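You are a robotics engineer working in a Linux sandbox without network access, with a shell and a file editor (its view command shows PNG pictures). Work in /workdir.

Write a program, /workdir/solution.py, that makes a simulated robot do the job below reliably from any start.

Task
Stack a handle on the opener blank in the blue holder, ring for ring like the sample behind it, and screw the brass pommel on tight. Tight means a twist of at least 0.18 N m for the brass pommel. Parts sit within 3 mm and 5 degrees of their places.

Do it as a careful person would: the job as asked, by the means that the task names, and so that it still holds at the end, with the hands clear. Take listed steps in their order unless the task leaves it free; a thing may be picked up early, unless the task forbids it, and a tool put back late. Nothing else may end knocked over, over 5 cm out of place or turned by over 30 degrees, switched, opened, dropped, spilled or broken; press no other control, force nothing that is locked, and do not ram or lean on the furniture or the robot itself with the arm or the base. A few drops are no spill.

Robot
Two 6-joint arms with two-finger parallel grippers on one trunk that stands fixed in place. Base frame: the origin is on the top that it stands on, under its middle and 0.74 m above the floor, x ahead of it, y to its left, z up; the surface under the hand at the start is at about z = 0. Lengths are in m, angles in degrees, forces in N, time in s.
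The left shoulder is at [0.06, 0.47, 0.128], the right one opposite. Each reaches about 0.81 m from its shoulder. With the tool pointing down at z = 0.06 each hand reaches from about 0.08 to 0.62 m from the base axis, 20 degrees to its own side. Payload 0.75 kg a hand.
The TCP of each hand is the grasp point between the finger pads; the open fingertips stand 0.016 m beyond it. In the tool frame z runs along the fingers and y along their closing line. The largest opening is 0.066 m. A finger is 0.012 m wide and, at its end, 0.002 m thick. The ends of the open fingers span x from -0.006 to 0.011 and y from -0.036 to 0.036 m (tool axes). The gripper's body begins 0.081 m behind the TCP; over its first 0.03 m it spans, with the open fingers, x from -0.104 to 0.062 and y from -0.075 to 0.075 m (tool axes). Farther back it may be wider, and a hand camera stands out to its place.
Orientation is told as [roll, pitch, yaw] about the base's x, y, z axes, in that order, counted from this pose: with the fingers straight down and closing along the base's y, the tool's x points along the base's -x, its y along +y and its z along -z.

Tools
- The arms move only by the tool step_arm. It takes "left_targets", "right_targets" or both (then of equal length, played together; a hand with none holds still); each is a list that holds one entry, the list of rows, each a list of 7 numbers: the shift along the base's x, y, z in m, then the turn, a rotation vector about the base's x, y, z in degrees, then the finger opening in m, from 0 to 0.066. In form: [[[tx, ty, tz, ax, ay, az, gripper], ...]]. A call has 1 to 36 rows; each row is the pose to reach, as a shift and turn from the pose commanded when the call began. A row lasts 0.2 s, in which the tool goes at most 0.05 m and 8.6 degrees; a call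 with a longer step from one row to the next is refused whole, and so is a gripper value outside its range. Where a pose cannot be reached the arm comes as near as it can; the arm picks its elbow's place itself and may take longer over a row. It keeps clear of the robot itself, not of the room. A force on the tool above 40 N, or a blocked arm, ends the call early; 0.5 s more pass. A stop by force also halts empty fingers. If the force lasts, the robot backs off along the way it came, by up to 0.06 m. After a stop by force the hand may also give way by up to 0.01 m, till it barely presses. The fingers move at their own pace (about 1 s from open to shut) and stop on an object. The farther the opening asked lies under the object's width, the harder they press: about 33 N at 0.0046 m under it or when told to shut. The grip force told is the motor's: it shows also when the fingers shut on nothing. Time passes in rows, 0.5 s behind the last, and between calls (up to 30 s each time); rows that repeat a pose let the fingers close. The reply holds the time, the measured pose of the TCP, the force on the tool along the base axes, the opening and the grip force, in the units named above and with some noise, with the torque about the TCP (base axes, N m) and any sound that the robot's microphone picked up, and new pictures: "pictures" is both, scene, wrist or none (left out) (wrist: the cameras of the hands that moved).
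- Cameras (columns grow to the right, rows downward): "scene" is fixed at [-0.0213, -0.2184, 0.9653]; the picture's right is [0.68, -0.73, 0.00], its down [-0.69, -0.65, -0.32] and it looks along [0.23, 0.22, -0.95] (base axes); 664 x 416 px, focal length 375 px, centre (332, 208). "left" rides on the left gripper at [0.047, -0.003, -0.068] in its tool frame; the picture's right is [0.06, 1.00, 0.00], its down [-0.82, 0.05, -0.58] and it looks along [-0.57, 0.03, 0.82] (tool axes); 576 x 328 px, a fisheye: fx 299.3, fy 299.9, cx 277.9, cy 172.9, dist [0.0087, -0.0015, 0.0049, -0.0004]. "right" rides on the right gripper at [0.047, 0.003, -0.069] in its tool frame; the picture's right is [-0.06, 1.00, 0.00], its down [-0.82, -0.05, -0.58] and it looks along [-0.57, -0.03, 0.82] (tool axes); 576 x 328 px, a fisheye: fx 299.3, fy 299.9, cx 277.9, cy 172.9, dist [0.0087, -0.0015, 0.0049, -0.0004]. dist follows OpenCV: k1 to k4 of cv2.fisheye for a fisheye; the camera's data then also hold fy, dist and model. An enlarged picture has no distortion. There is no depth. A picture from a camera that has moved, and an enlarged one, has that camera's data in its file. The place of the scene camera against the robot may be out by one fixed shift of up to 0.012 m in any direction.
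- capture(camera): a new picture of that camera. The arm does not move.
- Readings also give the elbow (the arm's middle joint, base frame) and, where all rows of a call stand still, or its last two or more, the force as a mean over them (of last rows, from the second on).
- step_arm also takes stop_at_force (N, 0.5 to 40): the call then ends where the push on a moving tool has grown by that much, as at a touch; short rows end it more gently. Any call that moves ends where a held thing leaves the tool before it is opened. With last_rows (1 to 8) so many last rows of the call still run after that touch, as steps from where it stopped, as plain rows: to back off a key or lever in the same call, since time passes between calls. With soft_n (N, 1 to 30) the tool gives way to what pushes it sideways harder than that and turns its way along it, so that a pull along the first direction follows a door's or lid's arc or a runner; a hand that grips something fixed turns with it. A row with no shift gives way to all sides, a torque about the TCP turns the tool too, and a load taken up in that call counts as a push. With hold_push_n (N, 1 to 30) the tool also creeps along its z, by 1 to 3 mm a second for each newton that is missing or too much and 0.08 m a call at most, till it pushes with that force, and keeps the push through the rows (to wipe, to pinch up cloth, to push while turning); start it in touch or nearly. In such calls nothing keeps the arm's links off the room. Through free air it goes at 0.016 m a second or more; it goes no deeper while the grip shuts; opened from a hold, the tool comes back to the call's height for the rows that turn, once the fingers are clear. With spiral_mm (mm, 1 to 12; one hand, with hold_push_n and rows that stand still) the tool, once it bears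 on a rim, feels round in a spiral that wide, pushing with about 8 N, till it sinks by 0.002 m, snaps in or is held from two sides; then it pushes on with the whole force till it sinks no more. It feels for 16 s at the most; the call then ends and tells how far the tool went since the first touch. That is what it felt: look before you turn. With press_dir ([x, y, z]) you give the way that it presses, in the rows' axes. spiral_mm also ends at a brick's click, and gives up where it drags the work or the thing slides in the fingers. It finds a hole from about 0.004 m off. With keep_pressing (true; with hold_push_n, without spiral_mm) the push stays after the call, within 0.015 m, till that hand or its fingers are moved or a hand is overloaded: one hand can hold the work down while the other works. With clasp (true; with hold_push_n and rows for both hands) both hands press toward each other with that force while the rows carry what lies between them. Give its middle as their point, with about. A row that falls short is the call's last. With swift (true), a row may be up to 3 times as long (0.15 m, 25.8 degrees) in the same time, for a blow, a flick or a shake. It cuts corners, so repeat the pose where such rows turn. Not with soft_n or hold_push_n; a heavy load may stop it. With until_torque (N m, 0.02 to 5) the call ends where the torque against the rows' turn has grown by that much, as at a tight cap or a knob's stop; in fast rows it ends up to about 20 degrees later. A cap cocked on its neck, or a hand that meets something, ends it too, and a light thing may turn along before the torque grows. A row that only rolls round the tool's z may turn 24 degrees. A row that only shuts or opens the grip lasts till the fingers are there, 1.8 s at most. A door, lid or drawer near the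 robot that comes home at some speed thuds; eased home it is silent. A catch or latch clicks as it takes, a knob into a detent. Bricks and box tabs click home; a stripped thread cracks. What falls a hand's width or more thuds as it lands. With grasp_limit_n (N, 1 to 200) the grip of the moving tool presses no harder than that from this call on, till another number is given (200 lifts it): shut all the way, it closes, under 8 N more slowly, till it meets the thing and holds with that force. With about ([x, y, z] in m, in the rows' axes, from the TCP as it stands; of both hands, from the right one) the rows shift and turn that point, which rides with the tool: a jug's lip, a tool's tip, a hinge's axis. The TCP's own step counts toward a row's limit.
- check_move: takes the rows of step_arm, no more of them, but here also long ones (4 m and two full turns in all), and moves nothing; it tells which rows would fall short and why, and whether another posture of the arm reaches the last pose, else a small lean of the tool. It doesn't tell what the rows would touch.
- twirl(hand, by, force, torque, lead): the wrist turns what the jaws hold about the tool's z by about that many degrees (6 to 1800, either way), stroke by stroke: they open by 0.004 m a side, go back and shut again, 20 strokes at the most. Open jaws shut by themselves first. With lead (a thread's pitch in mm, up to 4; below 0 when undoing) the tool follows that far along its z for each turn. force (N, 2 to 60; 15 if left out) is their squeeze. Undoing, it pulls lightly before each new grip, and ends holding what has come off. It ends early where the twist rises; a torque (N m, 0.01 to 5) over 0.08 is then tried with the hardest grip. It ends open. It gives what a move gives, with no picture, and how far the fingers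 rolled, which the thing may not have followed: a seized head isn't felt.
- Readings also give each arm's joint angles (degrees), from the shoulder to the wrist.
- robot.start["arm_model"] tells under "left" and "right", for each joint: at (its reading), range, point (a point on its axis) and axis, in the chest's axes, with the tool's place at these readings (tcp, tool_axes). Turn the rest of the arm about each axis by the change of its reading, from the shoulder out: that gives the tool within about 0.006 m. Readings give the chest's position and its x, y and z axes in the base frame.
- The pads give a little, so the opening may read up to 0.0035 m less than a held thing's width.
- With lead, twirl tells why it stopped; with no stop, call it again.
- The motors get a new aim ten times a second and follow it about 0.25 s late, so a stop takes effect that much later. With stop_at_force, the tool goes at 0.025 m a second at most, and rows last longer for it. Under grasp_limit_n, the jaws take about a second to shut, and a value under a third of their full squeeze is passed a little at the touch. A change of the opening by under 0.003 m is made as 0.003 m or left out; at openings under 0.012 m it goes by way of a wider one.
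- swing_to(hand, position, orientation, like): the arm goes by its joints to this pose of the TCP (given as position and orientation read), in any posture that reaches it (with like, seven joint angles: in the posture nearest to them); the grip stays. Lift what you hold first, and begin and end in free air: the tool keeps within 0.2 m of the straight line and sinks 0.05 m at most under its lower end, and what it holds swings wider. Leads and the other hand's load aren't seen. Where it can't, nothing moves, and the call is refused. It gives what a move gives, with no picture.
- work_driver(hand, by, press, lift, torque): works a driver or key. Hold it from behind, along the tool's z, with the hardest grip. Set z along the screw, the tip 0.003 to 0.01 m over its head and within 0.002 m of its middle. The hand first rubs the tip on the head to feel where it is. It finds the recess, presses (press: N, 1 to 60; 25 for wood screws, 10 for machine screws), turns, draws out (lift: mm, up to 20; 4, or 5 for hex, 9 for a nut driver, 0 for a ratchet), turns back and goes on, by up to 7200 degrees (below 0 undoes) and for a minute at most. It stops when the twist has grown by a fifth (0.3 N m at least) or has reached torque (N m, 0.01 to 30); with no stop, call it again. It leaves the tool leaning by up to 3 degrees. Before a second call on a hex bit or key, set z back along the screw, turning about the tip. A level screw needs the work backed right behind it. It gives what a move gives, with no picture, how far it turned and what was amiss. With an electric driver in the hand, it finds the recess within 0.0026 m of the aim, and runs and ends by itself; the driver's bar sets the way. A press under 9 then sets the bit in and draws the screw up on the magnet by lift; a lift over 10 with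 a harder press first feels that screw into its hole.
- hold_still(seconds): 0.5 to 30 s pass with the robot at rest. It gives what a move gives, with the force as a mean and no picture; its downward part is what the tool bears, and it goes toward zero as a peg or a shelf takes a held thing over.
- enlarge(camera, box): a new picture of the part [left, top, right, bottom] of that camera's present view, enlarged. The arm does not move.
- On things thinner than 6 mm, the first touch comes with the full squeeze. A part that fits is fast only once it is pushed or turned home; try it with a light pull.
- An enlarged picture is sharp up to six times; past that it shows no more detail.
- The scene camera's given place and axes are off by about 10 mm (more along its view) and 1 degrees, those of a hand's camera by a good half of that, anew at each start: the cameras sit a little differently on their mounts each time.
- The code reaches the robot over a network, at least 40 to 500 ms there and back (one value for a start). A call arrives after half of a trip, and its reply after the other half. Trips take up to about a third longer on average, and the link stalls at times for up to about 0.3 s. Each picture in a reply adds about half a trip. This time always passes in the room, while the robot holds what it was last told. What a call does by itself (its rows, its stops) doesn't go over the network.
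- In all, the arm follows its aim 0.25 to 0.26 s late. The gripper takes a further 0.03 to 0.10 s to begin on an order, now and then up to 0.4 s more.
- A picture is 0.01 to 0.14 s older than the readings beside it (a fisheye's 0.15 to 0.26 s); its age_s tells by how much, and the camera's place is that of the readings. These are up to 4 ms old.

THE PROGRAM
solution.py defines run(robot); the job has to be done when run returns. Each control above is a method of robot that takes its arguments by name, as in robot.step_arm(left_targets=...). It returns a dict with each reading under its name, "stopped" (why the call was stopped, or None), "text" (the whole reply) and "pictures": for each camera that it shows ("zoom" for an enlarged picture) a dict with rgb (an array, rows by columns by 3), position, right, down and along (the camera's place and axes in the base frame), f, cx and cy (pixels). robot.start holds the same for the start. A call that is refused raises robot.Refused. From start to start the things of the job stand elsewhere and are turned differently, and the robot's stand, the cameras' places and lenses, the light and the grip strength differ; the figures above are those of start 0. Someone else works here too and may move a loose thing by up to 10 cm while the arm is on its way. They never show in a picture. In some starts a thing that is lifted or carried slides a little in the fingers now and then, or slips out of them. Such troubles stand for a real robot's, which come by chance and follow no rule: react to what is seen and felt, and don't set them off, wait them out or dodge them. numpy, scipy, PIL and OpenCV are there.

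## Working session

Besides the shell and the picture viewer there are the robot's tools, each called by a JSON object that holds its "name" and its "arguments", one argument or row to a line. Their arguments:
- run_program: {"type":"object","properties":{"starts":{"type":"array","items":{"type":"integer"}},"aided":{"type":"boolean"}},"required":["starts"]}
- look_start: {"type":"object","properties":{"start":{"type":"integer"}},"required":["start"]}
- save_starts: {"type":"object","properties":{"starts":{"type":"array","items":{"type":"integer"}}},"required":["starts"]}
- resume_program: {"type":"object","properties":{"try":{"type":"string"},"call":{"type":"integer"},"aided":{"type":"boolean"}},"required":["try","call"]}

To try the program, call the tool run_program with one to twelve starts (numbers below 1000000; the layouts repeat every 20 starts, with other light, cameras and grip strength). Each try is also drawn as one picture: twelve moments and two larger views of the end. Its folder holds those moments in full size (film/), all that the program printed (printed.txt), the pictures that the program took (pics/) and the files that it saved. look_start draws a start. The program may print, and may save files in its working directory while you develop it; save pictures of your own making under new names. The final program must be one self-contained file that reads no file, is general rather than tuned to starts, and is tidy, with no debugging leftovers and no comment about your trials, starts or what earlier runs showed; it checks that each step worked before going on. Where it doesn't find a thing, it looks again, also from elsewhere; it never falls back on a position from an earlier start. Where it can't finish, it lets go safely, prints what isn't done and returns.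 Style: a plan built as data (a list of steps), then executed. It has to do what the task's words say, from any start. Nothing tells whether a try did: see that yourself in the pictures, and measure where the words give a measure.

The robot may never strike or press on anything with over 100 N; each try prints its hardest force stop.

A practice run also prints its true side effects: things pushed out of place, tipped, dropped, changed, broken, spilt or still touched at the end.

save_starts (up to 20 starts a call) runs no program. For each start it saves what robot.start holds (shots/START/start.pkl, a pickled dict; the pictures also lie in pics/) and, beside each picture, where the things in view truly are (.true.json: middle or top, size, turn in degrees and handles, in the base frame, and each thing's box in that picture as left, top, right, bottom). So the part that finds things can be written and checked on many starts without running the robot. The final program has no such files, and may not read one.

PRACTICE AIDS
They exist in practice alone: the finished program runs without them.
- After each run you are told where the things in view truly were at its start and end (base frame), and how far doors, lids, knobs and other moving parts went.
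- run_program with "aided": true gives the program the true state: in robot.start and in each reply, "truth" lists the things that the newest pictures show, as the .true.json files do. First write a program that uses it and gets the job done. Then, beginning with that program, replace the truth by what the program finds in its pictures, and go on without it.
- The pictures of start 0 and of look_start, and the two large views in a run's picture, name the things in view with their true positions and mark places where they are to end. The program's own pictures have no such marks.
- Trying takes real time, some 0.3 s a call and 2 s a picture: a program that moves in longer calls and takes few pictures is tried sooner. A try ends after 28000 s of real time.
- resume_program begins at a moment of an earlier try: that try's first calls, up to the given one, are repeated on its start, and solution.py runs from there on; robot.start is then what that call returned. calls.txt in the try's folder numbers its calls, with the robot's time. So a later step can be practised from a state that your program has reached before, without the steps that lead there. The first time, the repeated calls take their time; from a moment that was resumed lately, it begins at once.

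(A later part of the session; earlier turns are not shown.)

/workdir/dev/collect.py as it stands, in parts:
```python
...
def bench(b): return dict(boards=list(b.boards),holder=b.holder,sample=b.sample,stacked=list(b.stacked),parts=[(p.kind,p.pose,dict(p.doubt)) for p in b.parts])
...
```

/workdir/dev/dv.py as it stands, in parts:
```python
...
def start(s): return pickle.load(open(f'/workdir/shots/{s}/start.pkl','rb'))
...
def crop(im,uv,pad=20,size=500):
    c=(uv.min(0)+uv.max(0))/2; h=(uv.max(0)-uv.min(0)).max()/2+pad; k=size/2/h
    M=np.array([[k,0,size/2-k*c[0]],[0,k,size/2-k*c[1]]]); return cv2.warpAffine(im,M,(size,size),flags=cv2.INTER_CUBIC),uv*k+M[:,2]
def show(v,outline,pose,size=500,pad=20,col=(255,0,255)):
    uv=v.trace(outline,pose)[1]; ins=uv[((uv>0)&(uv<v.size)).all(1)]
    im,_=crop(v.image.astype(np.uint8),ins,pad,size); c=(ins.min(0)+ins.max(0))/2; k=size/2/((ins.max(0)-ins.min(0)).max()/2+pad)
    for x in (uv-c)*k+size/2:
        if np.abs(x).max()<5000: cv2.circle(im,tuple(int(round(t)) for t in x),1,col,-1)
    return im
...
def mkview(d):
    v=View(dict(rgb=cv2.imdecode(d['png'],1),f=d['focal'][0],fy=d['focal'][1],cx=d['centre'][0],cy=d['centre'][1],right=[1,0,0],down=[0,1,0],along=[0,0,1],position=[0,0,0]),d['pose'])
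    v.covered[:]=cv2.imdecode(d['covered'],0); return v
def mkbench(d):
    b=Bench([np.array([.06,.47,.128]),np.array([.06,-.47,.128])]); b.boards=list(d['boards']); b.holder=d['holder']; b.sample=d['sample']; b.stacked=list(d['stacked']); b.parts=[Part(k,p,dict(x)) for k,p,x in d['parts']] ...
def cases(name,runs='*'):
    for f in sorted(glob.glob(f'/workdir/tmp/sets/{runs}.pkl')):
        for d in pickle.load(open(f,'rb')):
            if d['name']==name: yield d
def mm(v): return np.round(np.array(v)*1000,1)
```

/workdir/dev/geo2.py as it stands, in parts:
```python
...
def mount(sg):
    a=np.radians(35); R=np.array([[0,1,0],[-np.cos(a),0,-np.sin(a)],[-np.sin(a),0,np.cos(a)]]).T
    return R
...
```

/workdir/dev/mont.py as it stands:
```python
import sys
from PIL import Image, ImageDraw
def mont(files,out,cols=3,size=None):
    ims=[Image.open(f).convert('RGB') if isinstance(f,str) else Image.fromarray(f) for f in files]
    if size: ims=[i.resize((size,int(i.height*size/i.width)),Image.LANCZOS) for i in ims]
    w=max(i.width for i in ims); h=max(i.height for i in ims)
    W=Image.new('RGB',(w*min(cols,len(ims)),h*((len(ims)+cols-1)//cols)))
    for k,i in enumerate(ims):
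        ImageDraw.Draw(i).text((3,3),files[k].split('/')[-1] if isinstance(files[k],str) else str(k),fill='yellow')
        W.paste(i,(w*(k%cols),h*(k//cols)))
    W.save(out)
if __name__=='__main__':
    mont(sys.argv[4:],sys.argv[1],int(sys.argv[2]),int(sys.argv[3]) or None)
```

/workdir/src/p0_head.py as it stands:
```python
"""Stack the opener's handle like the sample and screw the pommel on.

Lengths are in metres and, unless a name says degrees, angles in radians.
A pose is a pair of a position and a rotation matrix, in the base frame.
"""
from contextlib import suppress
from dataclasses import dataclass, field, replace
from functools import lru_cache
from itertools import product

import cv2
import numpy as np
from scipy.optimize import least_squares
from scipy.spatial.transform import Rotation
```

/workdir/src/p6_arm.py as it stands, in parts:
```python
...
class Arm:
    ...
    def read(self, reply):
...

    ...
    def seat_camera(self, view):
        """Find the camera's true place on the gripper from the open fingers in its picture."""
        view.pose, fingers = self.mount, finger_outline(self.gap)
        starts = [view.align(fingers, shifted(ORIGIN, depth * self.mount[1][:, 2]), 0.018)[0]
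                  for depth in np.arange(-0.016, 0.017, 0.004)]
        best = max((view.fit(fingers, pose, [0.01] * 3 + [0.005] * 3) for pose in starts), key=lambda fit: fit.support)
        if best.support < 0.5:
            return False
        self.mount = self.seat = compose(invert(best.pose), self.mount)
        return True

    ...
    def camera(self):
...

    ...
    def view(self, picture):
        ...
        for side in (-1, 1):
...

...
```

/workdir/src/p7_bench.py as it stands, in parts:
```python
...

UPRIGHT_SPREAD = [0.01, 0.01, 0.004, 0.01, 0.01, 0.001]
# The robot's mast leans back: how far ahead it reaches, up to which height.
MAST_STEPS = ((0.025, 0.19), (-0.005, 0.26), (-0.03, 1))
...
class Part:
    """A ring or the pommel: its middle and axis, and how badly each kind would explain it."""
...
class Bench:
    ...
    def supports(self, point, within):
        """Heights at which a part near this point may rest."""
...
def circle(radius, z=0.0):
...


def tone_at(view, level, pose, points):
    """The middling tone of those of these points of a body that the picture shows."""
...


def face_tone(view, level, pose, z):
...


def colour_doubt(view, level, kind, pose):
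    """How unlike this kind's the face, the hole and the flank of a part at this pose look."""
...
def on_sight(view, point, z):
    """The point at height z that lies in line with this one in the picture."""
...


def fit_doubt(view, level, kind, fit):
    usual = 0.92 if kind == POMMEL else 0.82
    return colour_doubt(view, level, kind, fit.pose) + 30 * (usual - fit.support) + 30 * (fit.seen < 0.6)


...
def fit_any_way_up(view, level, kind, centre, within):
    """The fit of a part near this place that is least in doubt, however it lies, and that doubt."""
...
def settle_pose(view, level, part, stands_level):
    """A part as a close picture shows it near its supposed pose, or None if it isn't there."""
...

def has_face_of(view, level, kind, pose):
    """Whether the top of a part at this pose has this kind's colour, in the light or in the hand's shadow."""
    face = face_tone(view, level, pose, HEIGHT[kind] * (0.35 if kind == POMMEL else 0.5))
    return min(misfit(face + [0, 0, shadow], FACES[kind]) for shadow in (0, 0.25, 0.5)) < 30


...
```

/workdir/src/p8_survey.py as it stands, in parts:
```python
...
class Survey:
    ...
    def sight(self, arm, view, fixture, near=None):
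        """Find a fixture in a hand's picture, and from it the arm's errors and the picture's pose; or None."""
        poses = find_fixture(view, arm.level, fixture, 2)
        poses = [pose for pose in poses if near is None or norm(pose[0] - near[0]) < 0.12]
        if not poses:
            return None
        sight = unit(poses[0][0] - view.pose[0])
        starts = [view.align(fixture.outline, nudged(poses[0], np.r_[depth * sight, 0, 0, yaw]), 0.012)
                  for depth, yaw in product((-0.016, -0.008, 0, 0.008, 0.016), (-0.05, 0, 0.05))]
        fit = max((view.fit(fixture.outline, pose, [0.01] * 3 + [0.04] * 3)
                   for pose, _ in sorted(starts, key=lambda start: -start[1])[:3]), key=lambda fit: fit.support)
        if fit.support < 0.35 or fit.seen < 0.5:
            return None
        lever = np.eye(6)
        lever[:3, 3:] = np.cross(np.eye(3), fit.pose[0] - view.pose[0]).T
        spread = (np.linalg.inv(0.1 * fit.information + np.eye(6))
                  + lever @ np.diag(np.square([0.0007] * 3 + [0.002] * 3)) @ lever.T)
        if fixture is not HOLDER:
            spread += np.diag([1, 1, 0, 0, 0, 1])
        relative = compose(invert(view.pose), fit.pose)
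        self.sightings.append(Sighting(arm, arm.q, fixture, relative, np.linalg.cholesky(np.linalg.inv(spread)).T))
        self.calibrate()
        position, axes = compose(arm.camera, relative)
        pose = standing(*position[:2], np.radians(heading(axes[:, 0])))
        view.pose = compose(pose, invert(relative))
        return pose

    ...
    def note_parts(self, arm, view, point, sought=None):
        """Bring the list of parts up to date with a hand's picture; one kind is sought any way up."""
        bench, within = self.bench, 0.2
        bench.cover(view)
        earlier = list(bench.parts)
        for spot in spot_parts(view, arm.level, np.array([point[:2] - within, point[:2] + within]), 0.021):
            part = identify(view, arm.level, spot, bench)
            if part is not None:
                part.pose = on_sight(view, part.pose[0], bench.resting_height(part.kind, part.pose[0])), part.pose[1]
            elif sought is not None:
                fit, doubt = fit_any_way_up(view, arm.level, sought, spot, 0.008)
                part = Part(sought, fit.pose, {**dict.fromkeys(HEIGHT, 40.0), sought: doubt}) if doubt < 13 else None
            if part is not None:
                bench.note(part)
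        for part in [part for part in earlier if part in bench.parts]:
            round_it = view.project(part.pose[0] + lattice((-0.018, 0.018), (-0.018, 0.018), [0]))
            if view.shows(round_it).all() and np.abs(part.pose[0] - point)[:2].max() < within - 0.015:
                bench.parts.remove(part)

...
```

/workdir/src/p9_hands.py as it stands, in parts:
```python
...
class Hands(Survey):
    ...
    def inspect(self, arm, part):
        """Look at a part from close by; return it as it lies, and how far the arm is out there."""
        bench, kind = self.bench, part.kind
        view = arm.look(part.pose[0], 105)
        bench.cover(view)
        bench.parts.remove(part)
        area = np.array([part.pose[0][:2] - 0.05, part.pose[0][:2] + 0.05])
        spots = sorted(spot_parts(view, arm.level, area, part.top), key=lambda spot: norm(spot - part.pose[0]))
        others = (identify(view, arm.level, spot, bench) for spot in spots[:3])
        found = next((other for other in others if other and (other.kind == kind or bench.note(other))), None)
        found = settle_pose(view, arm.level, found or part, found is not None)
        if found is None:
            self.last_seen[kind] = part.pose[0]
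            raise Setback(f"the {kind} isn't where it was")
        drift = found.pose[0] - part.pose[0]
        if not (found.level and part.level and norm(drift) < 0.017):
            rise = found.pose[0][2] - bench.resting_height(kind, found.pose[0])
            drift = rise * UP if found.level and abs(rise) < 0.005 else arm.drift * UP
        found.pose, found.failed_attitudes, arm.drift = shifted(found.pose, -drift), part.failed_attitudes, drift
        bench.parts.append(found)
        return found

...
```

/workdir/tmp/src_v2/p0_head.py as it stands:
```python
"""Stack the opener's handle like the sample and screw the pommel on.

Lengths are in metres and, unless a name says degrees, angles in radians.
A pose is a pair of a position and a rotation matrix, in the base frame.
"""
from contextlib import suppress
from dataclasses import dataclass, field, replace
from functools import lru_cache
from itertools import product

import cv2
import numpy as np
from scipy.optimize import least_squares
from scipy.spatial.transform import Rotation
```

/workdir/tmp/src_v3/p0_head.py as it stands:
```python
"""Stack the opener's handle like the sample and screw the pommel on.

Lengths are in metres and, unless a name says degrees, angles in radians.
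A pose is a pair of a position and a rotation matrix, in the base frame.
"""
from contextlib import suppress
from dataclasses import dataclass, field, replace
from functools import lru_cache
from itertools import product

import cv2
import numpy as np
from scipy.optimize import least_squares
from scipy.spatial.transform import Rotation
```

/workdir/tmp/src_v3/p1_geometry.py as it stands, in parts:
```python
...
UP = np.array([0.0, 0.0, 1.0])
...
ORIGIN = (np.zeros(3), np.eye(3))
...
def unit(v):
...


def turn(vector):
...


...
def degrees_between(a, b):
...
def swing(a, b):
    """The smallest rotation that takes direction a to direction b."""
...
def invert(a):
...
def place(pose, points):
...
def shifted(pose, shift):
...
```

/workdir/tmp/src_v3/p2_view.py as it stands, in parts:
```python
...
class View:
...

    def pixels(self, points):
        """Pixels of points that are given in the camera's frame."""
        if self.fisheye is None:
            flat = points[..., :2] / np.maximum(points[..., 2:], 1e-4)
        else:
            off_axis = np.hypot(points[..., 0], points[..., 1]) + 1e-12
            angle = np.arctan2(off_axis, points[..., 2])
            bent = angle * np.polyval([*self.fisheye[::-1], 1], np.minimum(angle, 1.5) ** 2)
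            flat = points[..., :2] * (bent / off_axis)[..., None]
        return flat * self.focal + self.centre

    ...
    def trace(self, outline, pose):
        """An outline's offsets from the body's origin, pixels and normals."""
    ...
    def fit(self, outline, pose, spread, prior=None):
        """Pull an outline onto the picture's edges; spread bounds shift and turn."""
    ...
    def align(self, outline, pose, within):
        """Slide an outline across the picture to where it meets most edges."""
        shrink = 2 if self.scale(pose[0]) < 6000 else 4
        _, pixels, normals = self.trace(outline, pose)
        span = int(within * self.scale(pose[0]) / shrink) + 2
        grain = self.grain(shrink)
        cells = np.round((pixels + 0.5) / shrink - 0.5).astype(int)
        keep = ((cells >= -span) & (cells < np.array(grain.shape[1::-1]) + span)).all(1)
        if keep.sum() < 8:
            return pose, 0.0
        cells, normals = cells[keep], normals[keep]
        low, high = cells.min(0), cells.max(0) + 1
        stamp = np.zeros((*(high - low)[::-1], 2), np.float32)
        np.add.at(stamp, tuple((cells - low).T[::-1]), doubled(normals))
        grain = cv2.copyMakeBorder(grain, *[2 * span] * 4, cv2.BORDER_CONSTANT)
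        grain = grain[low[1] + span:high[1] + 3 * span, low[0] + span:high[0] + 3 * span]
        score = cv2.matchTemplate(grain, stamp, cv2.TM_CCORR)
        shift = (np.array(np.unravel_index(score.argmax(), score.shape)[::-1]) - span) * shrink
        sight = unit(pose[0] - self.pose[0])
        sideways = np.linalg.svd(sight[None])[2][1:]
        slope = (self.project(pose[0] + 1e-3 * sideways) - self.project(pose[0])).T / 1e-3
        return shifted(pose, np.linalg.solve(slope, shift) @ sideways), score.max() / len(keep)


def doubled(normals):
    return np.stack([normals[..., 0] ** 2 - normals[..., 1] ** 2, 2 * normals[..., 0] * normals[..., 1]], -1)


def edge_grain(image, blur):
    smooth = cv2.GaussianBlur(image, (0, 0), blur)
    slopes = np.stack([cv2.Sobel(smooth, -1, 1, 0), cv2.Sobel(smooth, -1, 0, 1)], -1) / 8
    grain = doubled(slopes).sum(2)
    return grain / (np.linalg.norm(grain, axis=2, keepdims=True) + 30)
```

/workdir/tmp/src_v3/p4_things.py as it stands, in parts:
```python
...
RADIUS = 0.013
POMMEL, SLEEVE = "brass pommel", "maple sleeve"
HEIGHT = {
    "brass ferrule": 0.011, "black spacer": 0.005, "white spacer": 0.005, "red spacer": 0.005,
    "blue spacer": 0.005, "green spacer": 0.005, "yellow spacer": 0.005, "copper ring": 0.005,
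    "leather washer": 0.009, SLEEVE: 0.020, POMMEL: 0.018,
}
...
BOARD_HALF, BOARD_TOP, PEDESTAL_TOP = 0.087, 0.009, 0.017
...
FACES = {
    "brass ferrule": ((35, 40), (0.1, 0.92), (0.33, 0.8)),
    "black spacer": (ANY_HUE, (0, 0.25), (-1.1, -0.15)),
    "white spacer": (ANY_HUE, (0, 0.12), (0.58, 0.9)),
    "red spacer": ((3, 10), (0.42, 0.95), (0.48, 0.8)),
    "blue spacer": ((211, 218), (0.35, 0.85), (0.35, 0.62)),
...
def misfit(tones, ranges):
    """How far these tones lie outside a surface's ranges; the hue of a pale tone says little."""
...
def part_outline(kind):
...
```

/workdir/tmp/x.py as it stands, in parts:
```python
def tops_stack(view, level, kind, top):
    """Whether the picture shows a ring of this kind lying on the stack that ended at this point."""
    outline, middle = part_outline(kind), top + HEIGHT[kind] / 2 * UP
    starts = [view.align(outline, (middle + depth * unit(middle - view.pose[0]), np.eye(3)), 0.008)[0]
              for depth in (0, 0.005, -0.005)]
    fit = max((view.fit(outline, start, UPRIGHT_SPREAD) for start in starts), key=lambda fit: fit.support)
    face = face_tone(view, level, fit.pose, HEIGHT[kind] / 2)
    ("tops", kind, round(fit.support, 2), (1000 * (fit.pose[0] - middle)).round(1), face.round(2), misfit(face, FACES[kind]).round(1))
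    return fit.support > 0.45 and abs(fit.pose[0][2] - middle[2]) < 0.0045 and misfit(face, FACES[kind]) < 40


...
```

```bash
cd /workdir/dev; cat > pm1.py <<'EOF'
from dv import *
C=[d for d in cases('inspect') if d['kind']==POMMEL]
print(len(C))
ims=[]
for d in C:
    v=mkview(d['view'])
    print(d['run'],d['i'],mm(d['pose'][0]),'%.0f'%degrees_between(d['pose'][1][:,2],UP), None if d['out'] is None else (mm(d['out'][0]),'%.0f'%degrees_between(d['out'][1][:,2],UP)))
    pose=d['out'] or d['pose']
    uv=v.trace(part_outline(POMMEL),pose)[1]
    im,_=crop(v.image.astype(np.uint8),uv,60,250)
    I=v.image; ch=80*(np.log((I[...,0]+I[...,1])/2+20)-np.log(I[...,2]+20))
    im2,_=crop(np.clip(np.dstack([ch]*3)*1.6+40,0,255).astype(np.uint8),uv,60,250)
    ims+= [im,im2]
mont(ims,6) if False else None
import inspect; print(inspect.getsource(mont))
rows=[np.hstack(ims[i:i+6]+[np.zeros_like(ims[0])]*(6-len(ims[i:i+6]))) for i in range(0,len(ims),6)]
cv2.imwrite('/workdir/tmp/m.png',np.vstack(rows)[...,::-1])
EOF
python3 pm1.py
```

```text
22
018_start1 306 [  72.5 -185.1   26. ] 0 (array([  70.7, -185.4,   27.6]), '0')
018_start1 318 [199.8   0.4   9. ] 0 (array([202.8,  -1.8,  16.2]), '8')
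018_start3 264 [ 253.2 -385.3    9. ] 0 (array([ 257.5, -383.1,    9.9]), '0')
026_start20 267 [ 150.4 -231.4   18. ] 0 (array([ 153. , -232.6,   21.4]), '15')
026_start20 269 [ 153.  -232.6   20.5] 15 (array([ 152.7, -232.6,   22.4]), '23')
026_start24 273 [ 306.4 -261.    18. ] 0 (array([ 306. , -262.5,   17.7]), '0')
026_start24 285 [140.1  -1.3   9. ] 0 None
026_start24 291 [170.1  57.6   9. ] 0 (array([175.4,  59.8,   7.9]), '8')
026_start27 256 [ 241.4 -229.8    9. ] 0 (array([ 240.7, -228.9,    9. ]), '0')
026_start27 268 [139.3  -0.8   9. ] 0 (array([138.6,  -6.3,   4.5]), '24')
026_start27 270 [138.6  -6.3   2.4] 24 (array([143.7,  -4.3,   2.3]), '36')
026_start27 276 [139.   11.8  22.3] 38 (array([139. ,   2.4,  14.9]), '62')
026_start27 278 [139.    2.4  12.8] 62 (array([139.4,  -3.9,  10.6]), '16')
026_start27 280 [139.4  -3.9   8.6] 16 (array([141.4,  -3. ,   6.6]), '28')
026_start27 282 [141.4  -3.    4.5] 28 (array([139.2,  -3.9,  10.8]), '11')
026_start27 284 [139.2  -3.9   8.8] 11 (array([137.9,  -0.3,  14. ]), '0')
026_start27 286 [137.9  -0.3   9. ] 0 (array([138.6,  -5.9,   5.5]), '23')
026_start27 292 [179.9 276.2  20.3] 26 None
026_start27 298 [142.4   1.9   9. ] 0 (array([137.7,  -0.5,  15.5]), '0')
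026_start34 302 [ 239.4 -137.6   18. ] 0 (array([ 237. , -138.6,   23.9]), '19')
026_start34 304 [ 237.  -138.6   23.4] 19 (array([ 237.2, -138.7,   24. ]), '19')
026_start34 316 [120.1   0.2   9. ] 0 (array([122.5,  -0.7,  10.8]), '0')
def mont(files,out,cols=3,size=None):
    ims=[Image.open(f).convert('RGB') if isinstance(f,str) else Image.fromarray(f) for f in files]
    if size: ims=[i.resize((size,int(i.height*size/i.width)),Image.LANCZOS) for i in ims]
    w=max(i.width for i in ims); h=max(i.height for i in ims)
    W=Image.new('RGB',(w*min(cols,len(ims)),h*((len(ims)+cols-1)//cols)))
    for k,i in enumerate(ims):
        ImageDraw.Draw(i).text((3,3),files[k].split('/')[-1] if isinstance(files[k],str) else str(k),fill='yellow')
        W.paste(i,(w*(k%cols),h*(k//cols)))
    W.save(out)
```

View /workdir/tmp/m.png

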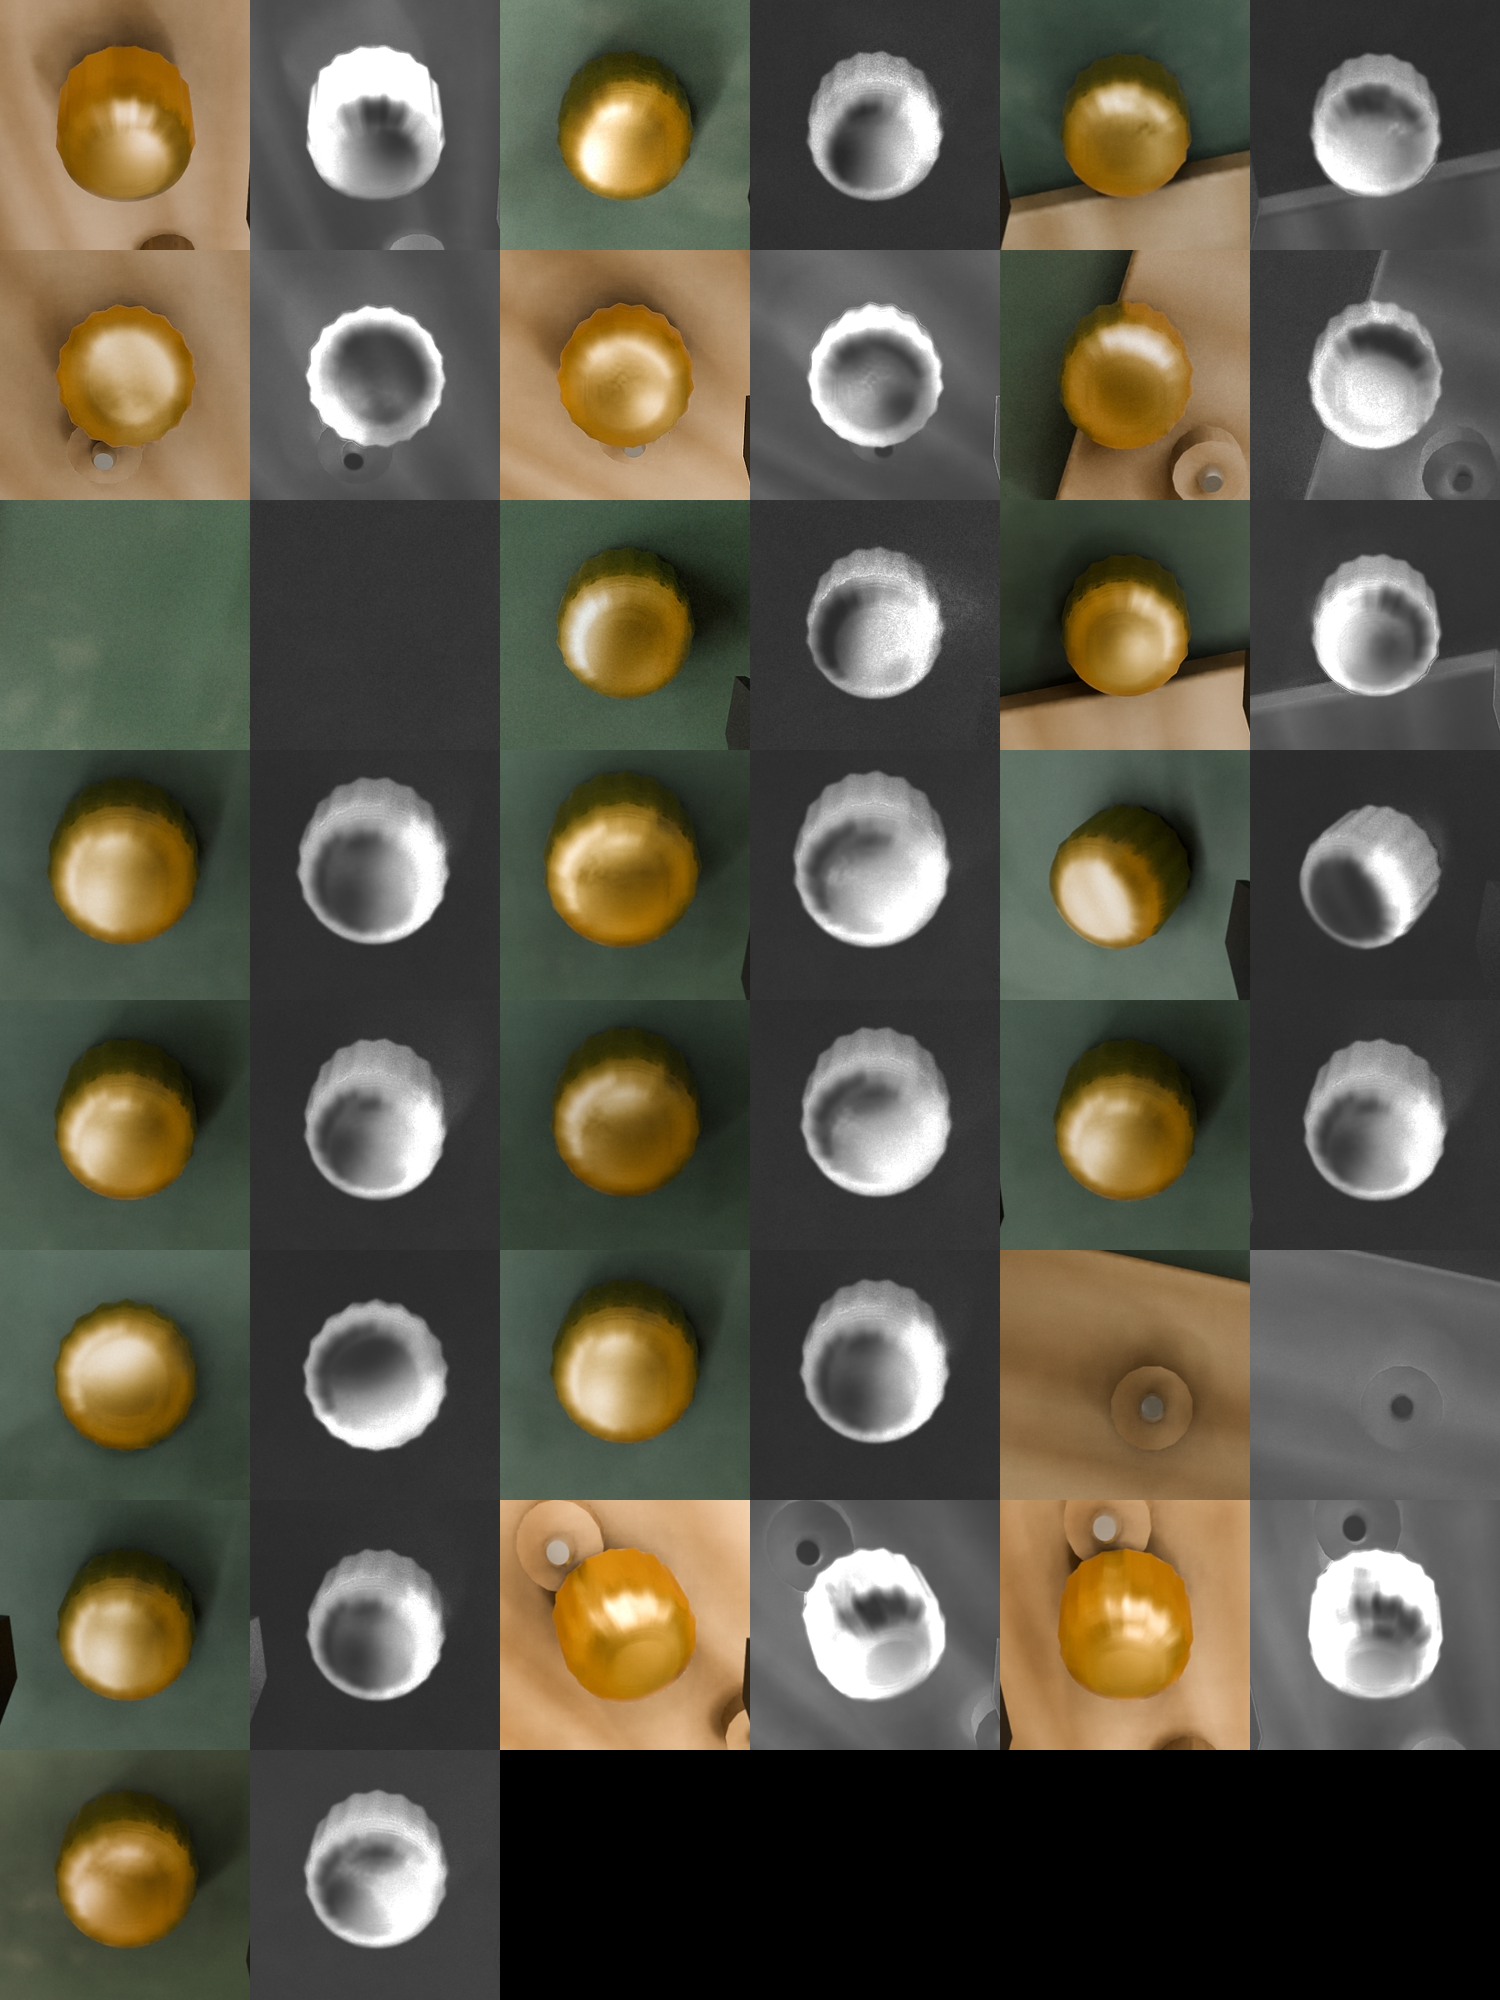

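```bash
cd /workdir; cp -r src tmp/src_v4; python3 - <<'EOF'
import re
def sub(f,a,b,n=1):
    s=open(f).read(); assert s.count(a)>=1,(f,a); assert n is None or s.count(a)==n,(f,a,s.count(a)); open(f,'w').write(s.replace(a,b))
sub('src/p0_head.py','from dataclasses','from copy import copy\nfrom dataclasses')
sub('src/p0_head.py','import lru_cache','import cached_property, lru_cache')
sub('src/p2_view.py','''    def pixels(self, points):
''','''    @cached_property
    def yellowness(self):
        """The same view showing how yellow things are: brass stands out even where it mirrors the table."""
        red, green, blue = cv2.split(cv2.GaussianBlur(self.image, (0, 0), 0.6) + 20)
        other = copy(self)
        other.image, other._grain = np.dstack([80 * np.log((red + green) / 2 / blue), 0.3 * red]), {}
        return other

    def pixels(self, points):
''')
EOF
cd dev; cat > pm2.py <<'EOF'
from dv import *
C=[d for d in cases('inspect') if d['kind']==POMMEL]
ims=[]; ol=part_outline(POMMEL)
for d in C:
    v=mkview(d['view']); b=mkbench(d['bench']); y=v.yellowness
    c=(d['out'] or d['pose'])[0]
    lv=max((y.fit(ol,y.align(ol,(c+k*unit(c-v.pose[0]),np.eye(3)),0.012)[0],UPRIGHT_SPREAD) for k in (0,.005,-.005)),key=lambda f:f.support)
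    fr=y.fit(ol,lv.pose,[.01]*3+[.2]*3)
    cones = [(0, 1), (21, 8), (43, 10), (66, 12), (90, 16)] + [(115, 12), (145, 8), (180, 1)]
    starts = [y.align(ol, (c, turn(UP * 2 * np.pi * k / count) @ turn([0, np.radians(tilt), 0])), .016) for tilt, count in cones for k in range(count)]
    fits = [y.fit(ol, pose, [0.01] * 3 + [0.2] * 3) for pose, _ in sorted(starts, key=lambda start: -start[1])[:6]]
    an=max(fits,key=lambda f:f.support)
    f=lambda x:'%s t%3.0f s%.2f d%4.1f'%(mm(x.pose[0]),degrees_between(x.pose[1][:,2],UP),x.support,colour_doubt(v,d['level'],POMMEL,x.pose))
    print(d['run'],d['i'],'L',f(lv),'| F',f(fr),'| A',f(an), ['%.0f:%.2f'%(degrees_between(x.pose[1][:,2],UP),x.support) for x in fits])
    ims.append(show(v,ol,fr.pose,250,40))
mont(ims,'/workdir/tmp/m.png',6)
EOF
python3 pm2.py
```

```text
018_start1 306 L [  70.8 -184.7   26.2] t  0 s0.80 d 0.3 | F [  70.7 -184.7   26.2] t  0 s0.79 d 0.4 | A [  70.7 -184.7   26.2] t  1 s0.80 d 0.3 ['0:0.79', '1:0.80', '172:0.70', '83:0.61', '84:0.62', '69:0.59']
018_start1 318 L [202.5  -1.4  16.5] t  0 s0.76 d11.2 | F [202.6  -1.9  15.9] t  4 s0.74 d16.0 | A [202.8  -2.2  15.4] t  5 s0.76 d 5.5 ['4:0.74', '45:0.64', '5:0.74', '5:0.76', '61:0.60', '56:0.65']
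018_start3 264 L [ 257.6 -382.8    8.9] t  0 s0.77 d 4.1 | F [ 257.8 -382.     8.2] t  7 s0.76 d 3.0 | A [ 257.9 -382.     8.1] t  7 s0.76 d 3.0 ['7:0.76', '37:0.61', '11:0.75', '11:0.75', '53:0.63', '60:0.57']
026_start20 267 L [ 153.6 -231.3   19. ] t  0 s0.58 d 0.0 | F [ 153.4 -231.8   19.5] t 15 s0.73 d 0.5 | A [ 153.3 -231.5   19. ] t 20 s0.80 d 0.0 ['23:0.77', '28:0.79', '31:0.79', '20:0.80', '28:0.78', '15:0.73']
026_start20 269 L [ 156.6 -228.8   17.7] t  0 s0.64 d 0.0 | F [ 154.9 -230.5   19.3] t 17 s0.69 d 0.0 | A [ 153.4 -231.9   21.1] t 42 s0.77 d 0.1 ['42:0.77', '19:0.71', '25:0.76', '22:0.73', '23:0.77', '53:0.57']
026_start24 273 L [ 306.2 -262.2   16.5] t  0 s0.76 d 3.9 | F [ 306.6 -261.7   15.5] t  6 s0.79 d 3.2 | A [ 306.4 -262.    16.1] t  4 s0.79 d 3.4 ['6:0.79', '36:0.60', '4:0.79', '8:0.76', '26:0.60', '47:0.56']
026_start24 285 L [154.5  -7.8  12.5] t  0 s0.04 d41.0 | F [154.8  -8.2  13. ] t  0 s0.02 d41.0 | A [153.9  -4.5  12.1] t116 s0.10 d16.4 ['145:0.00', '43:0.01', '91:0.03', '143:0.08', '116:0.10', '21:0.00']
026_start24 291 L [174.7  61.6  10.7] t  0 s0.77 d10.9 | F [174.7  61.4  10.4] t  2 s0.76 d16.9 | A [174.9  61.2  10.2] t  3 s0.76 d 9.9 ['2:0.76', '2:0.75', '178:0.64', '23:0.69', '3:0.76', '26:0.73']
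026_start27 256 L [ 240.4 -228.1    6.7] t  0 s0.82 d 8.2 | F [ 240.1 -227.6    6.1] t  5 s0.84 d 4.0 | A [ 240.1 -227.4    6. ] t  7 s0.85 d 0.5 ['6:0.84', '39:0.64', '7:0.85', '60:0.67', '58:0.62', '63:0.63']
026_start27 268 L [137.8  -0.7  15.1] t  0 s0.74 d16.0 | F [137.8  -1.   14.7] t  2 s0.76 d16.0 | A [138.   -4.1   8.1] t 27 s0.68 d 0.0 ['41:0.53', '154:0.65', '152:0.64', '30:0.57', '34:0.56', '27:0.68']
026_start27 270 L [142.3  -3.6   5.6] t  0 s0.54 d 3.2 | F [140.7  -2.9   9.1] t  5 s0.51 d 3.9 | A [143.   -4.1   3.4] t151 s0.69 d 5.6 ['152:0.54', '151:0.69', '35:0.60', '86:0.53', '42:0.52', '152:0.69']
026_start27 276 L [137.9  -0.9  15.4] t  0 s0.74 d21.0 | F [138.4  -0.7  15.6] t  6 s0.75 d18.1 | A [138.4  -0.7  15.7] t  6 s0.76 d18.0 ['6:0.75', '73:0.71', '6:0.76', '65:0.60', '34:0.55', '112:0.53']
026_start27 278 L [137.6  -0.4  14.8] t  0 s0.74 d 5.2 | F [137.7  -0.6  14.7] t  3 s0.76 d12.4 | A [137.7  -0.6  14.7] t  2 s0.73 d 7.4 ['179:0.59', '2:0.73', '2:0.73', '2:0.73', '39:0.44', '57:0.59']
026_start27 280 L [137.6  -0.1  15.5] t  0 s0.70 d17.0 | F [138.4  -0.8  13.9] t  5 s0.73 d16.9 | A [137.6  -0.1   8.6] t176 s0.64 d16.0 ['145:0.62', '176:0.64', '41:0.55', '28:0.57', '116:0.54', '40:0.42']
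026_start27 282 L [137.9  -0.6  15. ] t  0 s0.77 d11.7 | F [137.9  -0.6  15. ] t  0 s0.77 d12.8 | A [137.9  -0.6  15. ] t  1 s0.76 d13.3 ['178:0.58', '0:0.75', '118:0.66', '1:0.76', '1:0.75', '142:0.60']
026_start27 284 L [138.   -0.5  13. ] t  0 s0.74 d16.3 | F [137.9  -0.3  13.5] t  2 s0.76 d16.3 | A [137.8  -0.1  13.7] t 16 s0.81 d 0.3 ['16:0.81', '5:0.73', '15:0.77', '16:0.77', '7:0.70', '48:0.62']
026_start27 286 L [138.3  -0.8  15. ] t  0 s0.75 d16.0 | F [138.3  -1.4  14. ] t  4 s0.77 d16.1 | A [138.5  -4.1   7.9] t 26 s0.68 d 0.0 ['41:0.52', '30:0.59', '177:0.67', '149:0.64', '30:0.54', '26:0.68']
026_start27 292 L [182.8 289.8  26.6] t  0 s0.09 d 7.2 | F [182.  288.9  30.1] t  1 s0.09 d 8.3 | A [191.8 279.9  23. ] t106 s0.39 d16.1 ['106:0.39', '144:0.18', '30:0.19', '142:0.19', '30:0.20', '76:0.26']
026_start27 298 L [137.7  -0.9  14.6] t  0 s0.77 d16.0 | F [137.7  -1.1  14.3] t  2 s0.77 d16.0 | A [137.7  -1.1  14.4] t  2 s0.78 d16.0 ['2:0.78', '2:0.77', '42:0.60', '38:0.64', '2:0.77', '35:0.63']
026_start34 302 L [ 237.4 -140.2   24. ] t  0 s0.54 d 0.5 | F [ 236.4 -140.1   24.1] t 10 s0.64 d 0.3 | A [ 237.4 -138.    21.9] t 24 s0.85 d 0.5 ['24:0.85', '58:0.65', '25:0.84', '62:0.61', '69:0.56', '112:0.53']
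026_start34 304 L [ 237.6 -140.    23.5] t  0 s0.58 d 0.0 | F [ 237.4 -138.8   21.8] t 10 s0.70 d 0.0 | A [ 237.5 -138.1   22.3] t 25 s0.81 d 0.0 ['24:0.80', '66:0.68', '25:0.81', '12:0.70', '64:0.61', '47:0.69']
026_start34 316 L [120.3   2.   16.3] t  0 s0.77 d 3.3 | F [120.6   1.7  15.8] t  3 s0.80 d 6.1 | A [120.6   1.5  15.6] t  4 s0.79 d 3.1 ['178:0.65', '20:0.62', '5:0.77', '28:0.62', '144:0.65', '4:0.79']
```

View /workdir/tmp/m.png

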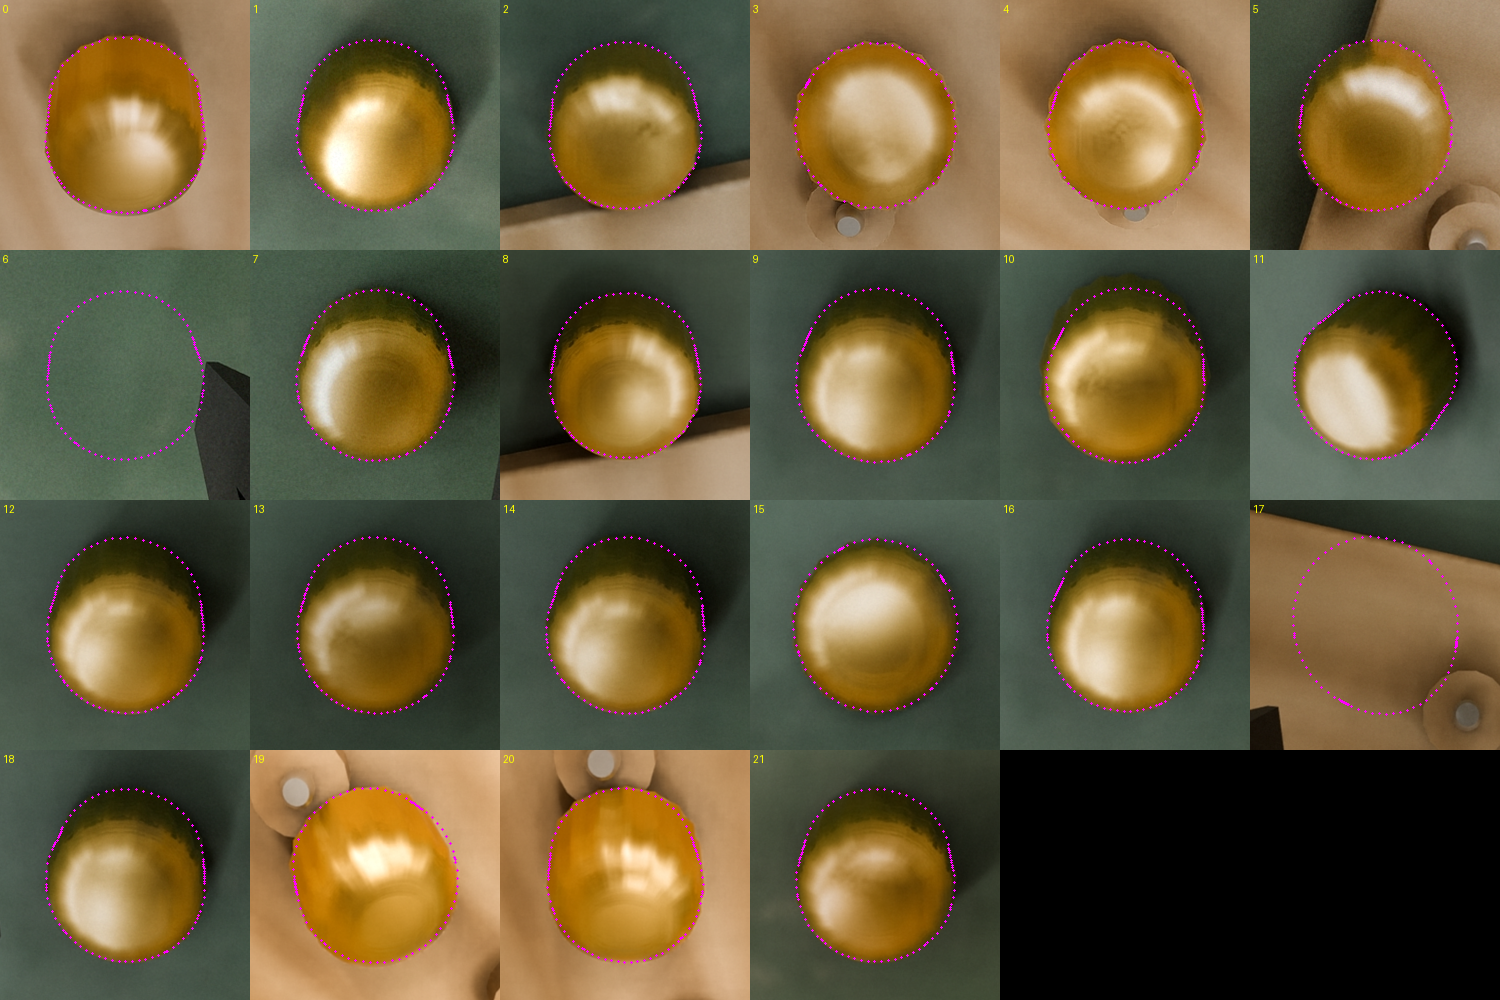

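```bash
cd /workdir; cat > dev/ed.py <<'EOF'
def sub(f,a,b,n=1):
    f='/workdir/src/'+f if '/' not in f else f
    import glob
    f=glob.glob(f+'*')[0]
    s=open(f).read(); assert s.count(a)>=1,(f,a); assert n is None or s.count(a)==n,(f,a,s.count(a)); open(f,'w').write(s.replace(a,b))
def between(f,a,b,new):
    import glob
    f=glob.glob('/workdir/src/'+f+'*')[0]
    s=open(f).read(); i=s.index(a); j=s.index(b,i+1) if b else len(s); open(f,'w').write(s[:i]+new+s[j:])
EOF
cd dev; python3 - <<'EOF'
from ed import *
sub('p2','''        return shifted(pose, np.linalg.solve(slope, shift) @ sideways), score.max() / len(keep)
''','''        return shifted(pose, np.linalg.solve(slope, shift) @ sideways), score.max() / len(keep)

    def fits_near(self, outline, pose, spread, within, depths=(0, 0.005, -0.005)):
        """Fits of an outline round a pose, begun at several distances from the camera."""
        sight = unit(pose[0] - self.pose[0])
        return [self.fit(outline, self.align(outline, shifted(pose, depth * sight), within)[0], spread) for depth in depths]


def best_of(fits):
    return max(fits, key=lambda fit: fit.support)
''')
sub('p6','''        starts = [view.align(fingers, shifted(ORIGIN, depth * self.mount[1][:, 2]), 0.018)[0]
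                  for depth in np.arange(-0.016, 0.017, 0.004)]
        best = max((view.fit(fingers, pose, [0.01] * 3 + [0.005] * 3) for pose in starts), key=lambda fit: fit.support)
''','''        starts = [view.align(fingers, shifted(ORIGIN, depth * self.mount[1][:, 2]), 0.018)[0]
                  for depth in np.arange(-0.016, 0.017, 0.004)]
        best = best_of(view.fit(fingers, pose, [0.01] * 3 + [0.005] * 3) for pose in starts)
''')
sub('p8','''        fit = max((view.fit(fixture.outline, pose, [0.01] * 3 + [0.04] * 3)
                   for pose, _ in sorted(starts, key=lambda start: -start[1])[:3]), key=lambda fit: fit.support)
''','''        fit = best_of(view.fit(fixture.outline, pose, [0.01] * 3 + [0.04] * 3)
                      for pose, _ in sorted(starts, key=lambda start: -start[1])[:3])
''')
sub('p7','''UPRIGHT_SPREAD = [0.01, 0.01, 0.004, 0.01, 0.01, 0.001]
''','''UPRIGHT_SPREAD, FREE_SPREAD = [0.01, 0.01, 0.004, 0.01, 0.01, 0.001], [0.01] * 3 + [0.2] * 3
''')
between('p7','def fit_doubt','def has_face_of','''def edges_of(kind, view):
    """The view in which a part of this kind stands out best."""
    return view.yellowness if kind == POMMEL else view


def fit_doubt(view, level, kind, fit):
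    return colour_doubt(view, level, kind, fit.pose) + 30 * (0.82 - fit.support) + 30 * (fit.seen < 0.6)


def identify(view, level, spot, bench):
    """Fit each likely kind of part, standing level on what is there, to a spot; return the best, or None."""
    face = face_tone(view, level, (spot, np.eye(3)), 0)
    fits, doubt = {}, dict.fromkeys(HEIGHT, 40.0)
    for kind in sorted(HEIGHT, key=lambda kind: misfit(face, FACES[kind]))[:5]:
        edges, outline, height = edges_of(kind, view), part_outline(kind), HEIGHT[kind]
        starts = []
        for support in (0.0, BOARD_TOP, PEDESTAL_TOP):
            middle = on_sight(view, spot, support + height - (0.007 if kind == POMMEL else 0)) * [1, 1, 0]
            if support in bench.supports(middle, 0.008):
                starts.append(edges.align(outline, (middle + (support + height / 2) * UP, np.eye(3)), 0.005))
        if starts and misfit(face, FACES[kind]) < 25:
            pose = max(starts, key=lambda start: start[1])[0]
            fits[kind] = edges.fit(outline, pose, [0.01, 0.01, 0.003, 0.02, 0.02, 0.001])
            doubt[kind] = fit_doubt(view, level, kind, fits[kind])
    kind = min(doubt, key=doubt.get)
    return Part(kind, (fits[kind].pose[0], np.eye(3)), doubt) if doubt[kind] < 13 else None


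def find_any_way_up(view, level, kind, centre, within):
    """A part of this kind near this place, however it lies, or None; it lies level unless its edges say otherwise."""
    edges, outline = edges_of(kind, view), part_outline(kind)
    cones = [(0, 1), (21, 8), (43, 10), (66, 12), (90, 16)] + [(115, 12), (145, 8), (180, 1)] * (kind == POMMEL)
    starts = [edges.align(outline, (centre, turn(UP * 2 * np.pi * k / count) @ turn([0, np.radians(tilt), 0])), within)
              for tilt, count in cones for k in range(count)]
    fits = [edges.fit(outline, pose, FREE_SPREAD) for pose, _ in sorted(starts, key=lambda start: -start[1])[:6]]
    fit = min(fits, key=lambda fit: fit_doubt(view, level, kind, fit))
    flat = best_of(edges.fits_near(outline, (fit.pose[0], np.eye(3)), UPRIGHT_SPREAD, 0.004))
    axis = fit.pose[1][:, 2]
    axis = axis if kind == POMMEL or axis[2] > 0 else -axis
    if flat.support > fit.support - 0.09 or degrees_between(axis, UP) < 7:
        fit, axis = flat, UP
    doubt = fit_doubt(view, level, kind, fit)
    if fit.support < 0.55 or doubt > 20:
        return None
    return Part(kind, (fit.pose[0], swing(UP, axis)), {**dict.fromkeys(HEIGHT, 40.0), kind: doubt})


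def confirm_level(view, part):
    """The pose of a part that a close picture shows lying level, or None."""
    edges, outline = edges_of(part.kind, view), part_outline(part.kind)
    fit = best_of([edges.fit(outline, part.pose, UPRIGHT_SPREAD),
                   *edges.fits_near(outline, part.pose, UPRIGHT_SPREAD, 0.003, (0.005, -0.005))])
    free = edges.fit(outline, fit.pose, FREE_SPREAD)
    enough = 0.7 if part.kind == POMMEL else 0.55
    return (fit.pose[0], np.eye(3)) if fit.support > enough and degrees_between(free.pose[1][:, 2], UP) < 7 else None


''')
between('p7','    outline, middle = part_outline(kind), top','    return fit.support > 0.45','''    middle = top + HEIGHT[kind] / 2 * UP
    fit = best_of(view.fits_near(part_outline(kind), (middle, np.eye(3)), UPRIGHT_SPREAD, 0.008))
''')
sub('p9','''        found = settle_pose(view, arm.level, found or part, found is not None)
        if found is None:
''','''        pose = found and confirm_level(view, found)
        found = replace(found, pose=pose) if pose else find_any_way_up(view, arm.level, kind, (found or part).pose[0], 0.016)
        if found is None:
''')
sub('p8','''                fit, doubt = fit_any_way_up(view, arm.level, sought, spot, 0.008)
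                part = Part(sought, fit.pose, {**dict.fromkeys(HEIGHT, 40.0), sought: doubt}) if doubt < 13 else None
''','''                part = find_any_way_up(view, arm.level, sought, spot, 0.008)
''')
EOF
cat > pm3.py <<'EOF'
from dv import *
ol=part_outline(POMMEL)
for d in [d for d in cases('inspect') if d['kind']==POMMEL and d['out'] is not None]:
    v=mkview(d['view']); y=v.yellowness
    c=d['out'][0]
    lv=best_of(y.fits_near(ol,(c,np.eye(3)),UPRIGHT_SPREAD,.012,(0,.005,-.005,-.01)))
    pose=lv.pose; eye=place(invert(pose),v.pose[0]); height=.018
    wall = np.vstack([circle(RADIUS, share * height) for share in (-0.2, 0, 0.2)])
    flank = tone_at(v, d['level'], pose, wall[wall[:, :2] @ unit(eye[:2]) > 0.7 * RADIUS])
    top=height*.35; face=face_tone(v,d['level'],pose,top)
    hole = min(tone_at(v, d['level'], pose, circle(radius, top))[2] for radius in (0.0015, 0.0022, 0.0028, 0.0034))
    print(d['run'],d['i'],'%.2f'%lv.support,'face',face.round(2),'hole %.2f'%(hole-face[2]),'flank',flank.round(2))
EOF
python3 pm3.py
```

```text
018_start1 306 0.81 face [38.62  0.67  0.22] hole 0.19 flank [36.36  0.97  0.21]
018_start1 318 0.77 face [38.95  0.72  0.44] hole 0.18 flank [54.95  0.8  -0.61]
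018_start3 264 0.77 face [38.32  0.73  0.36] hole -0.17 flank [52.45  0.75 -0.53]
026_start20 267 0.59 face [38.38  0.64  0.38] hole 0.11 flank [36.62  0.9   0.3 ]
026_start20 269 0.65 face [37.71  0.67  0.42] hole 0.02 flank [37.38  0.85  0.37]
026_start24 273 0.78 face [37.71  0.83  0.52] hole -0.30 flank [40.5   0.84  0.29]
026_start24 291 0.78 face [39.87  0.78  0.46] hole -0.20 flank [54.63  0.82 -0.4 ]
026_start27 256 0.83 face [39.29  0.72  0.42] hole 0.10 flank [51.06  0.85 -0.74]
026_start27 268 0.75 face [38.78  0.74  0.46] hole 0.21 flank [58.06  0.75 -0.82]
026_start27 270 0.74 face [38.93  0.83  0.55] hole -0.28 flank [58.39  0.74 -0.59]
026_start27 276 0.75 face [39.18  0.41  0.69] hole 0.14 flank [57.26  0.85 -0.75]
026_start27 278 0.76 face [37.72  0.76  0.5 ] hole 0.04 flank [50.4   0.81 -0.7 ]
026_start27 280 0.72 face [40.15  0.85  0.32] hole -0.20 flank [57.67  0.76 -0.72]
026_start27 282 0.78 face [38.05  0.73  0.46] hole 0.06 flank [53.12  0.82 -0.74]
026_start27 284 0.76 face [40.95  0.73  0.43] hole 0.19 flank [56.84  0.52 -0.4 ]
026_start27 286 0.76 face [39.02  0.74  0.5 ] hole 0.21 flank [57.9   0.75 -0.77]
026_start27 298 0.78 face [39.31  0.73  0.45] hole 0.24 flank [56.58  0.8  -0.79]
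026_start34 302 0.56 face [37.82  0.87  0.55] hole -0.03 flank [36.51  0.93  0.61]
026_start34 304 0.59 face [37.51  0.84  0.5 ] hole 0.07 flank [36.4   0.97  0.49]
026_start34 316 0.78 face [38.22  0.81  0.37] hole -0.09 flank [49.33  0.85 -0.67]
```

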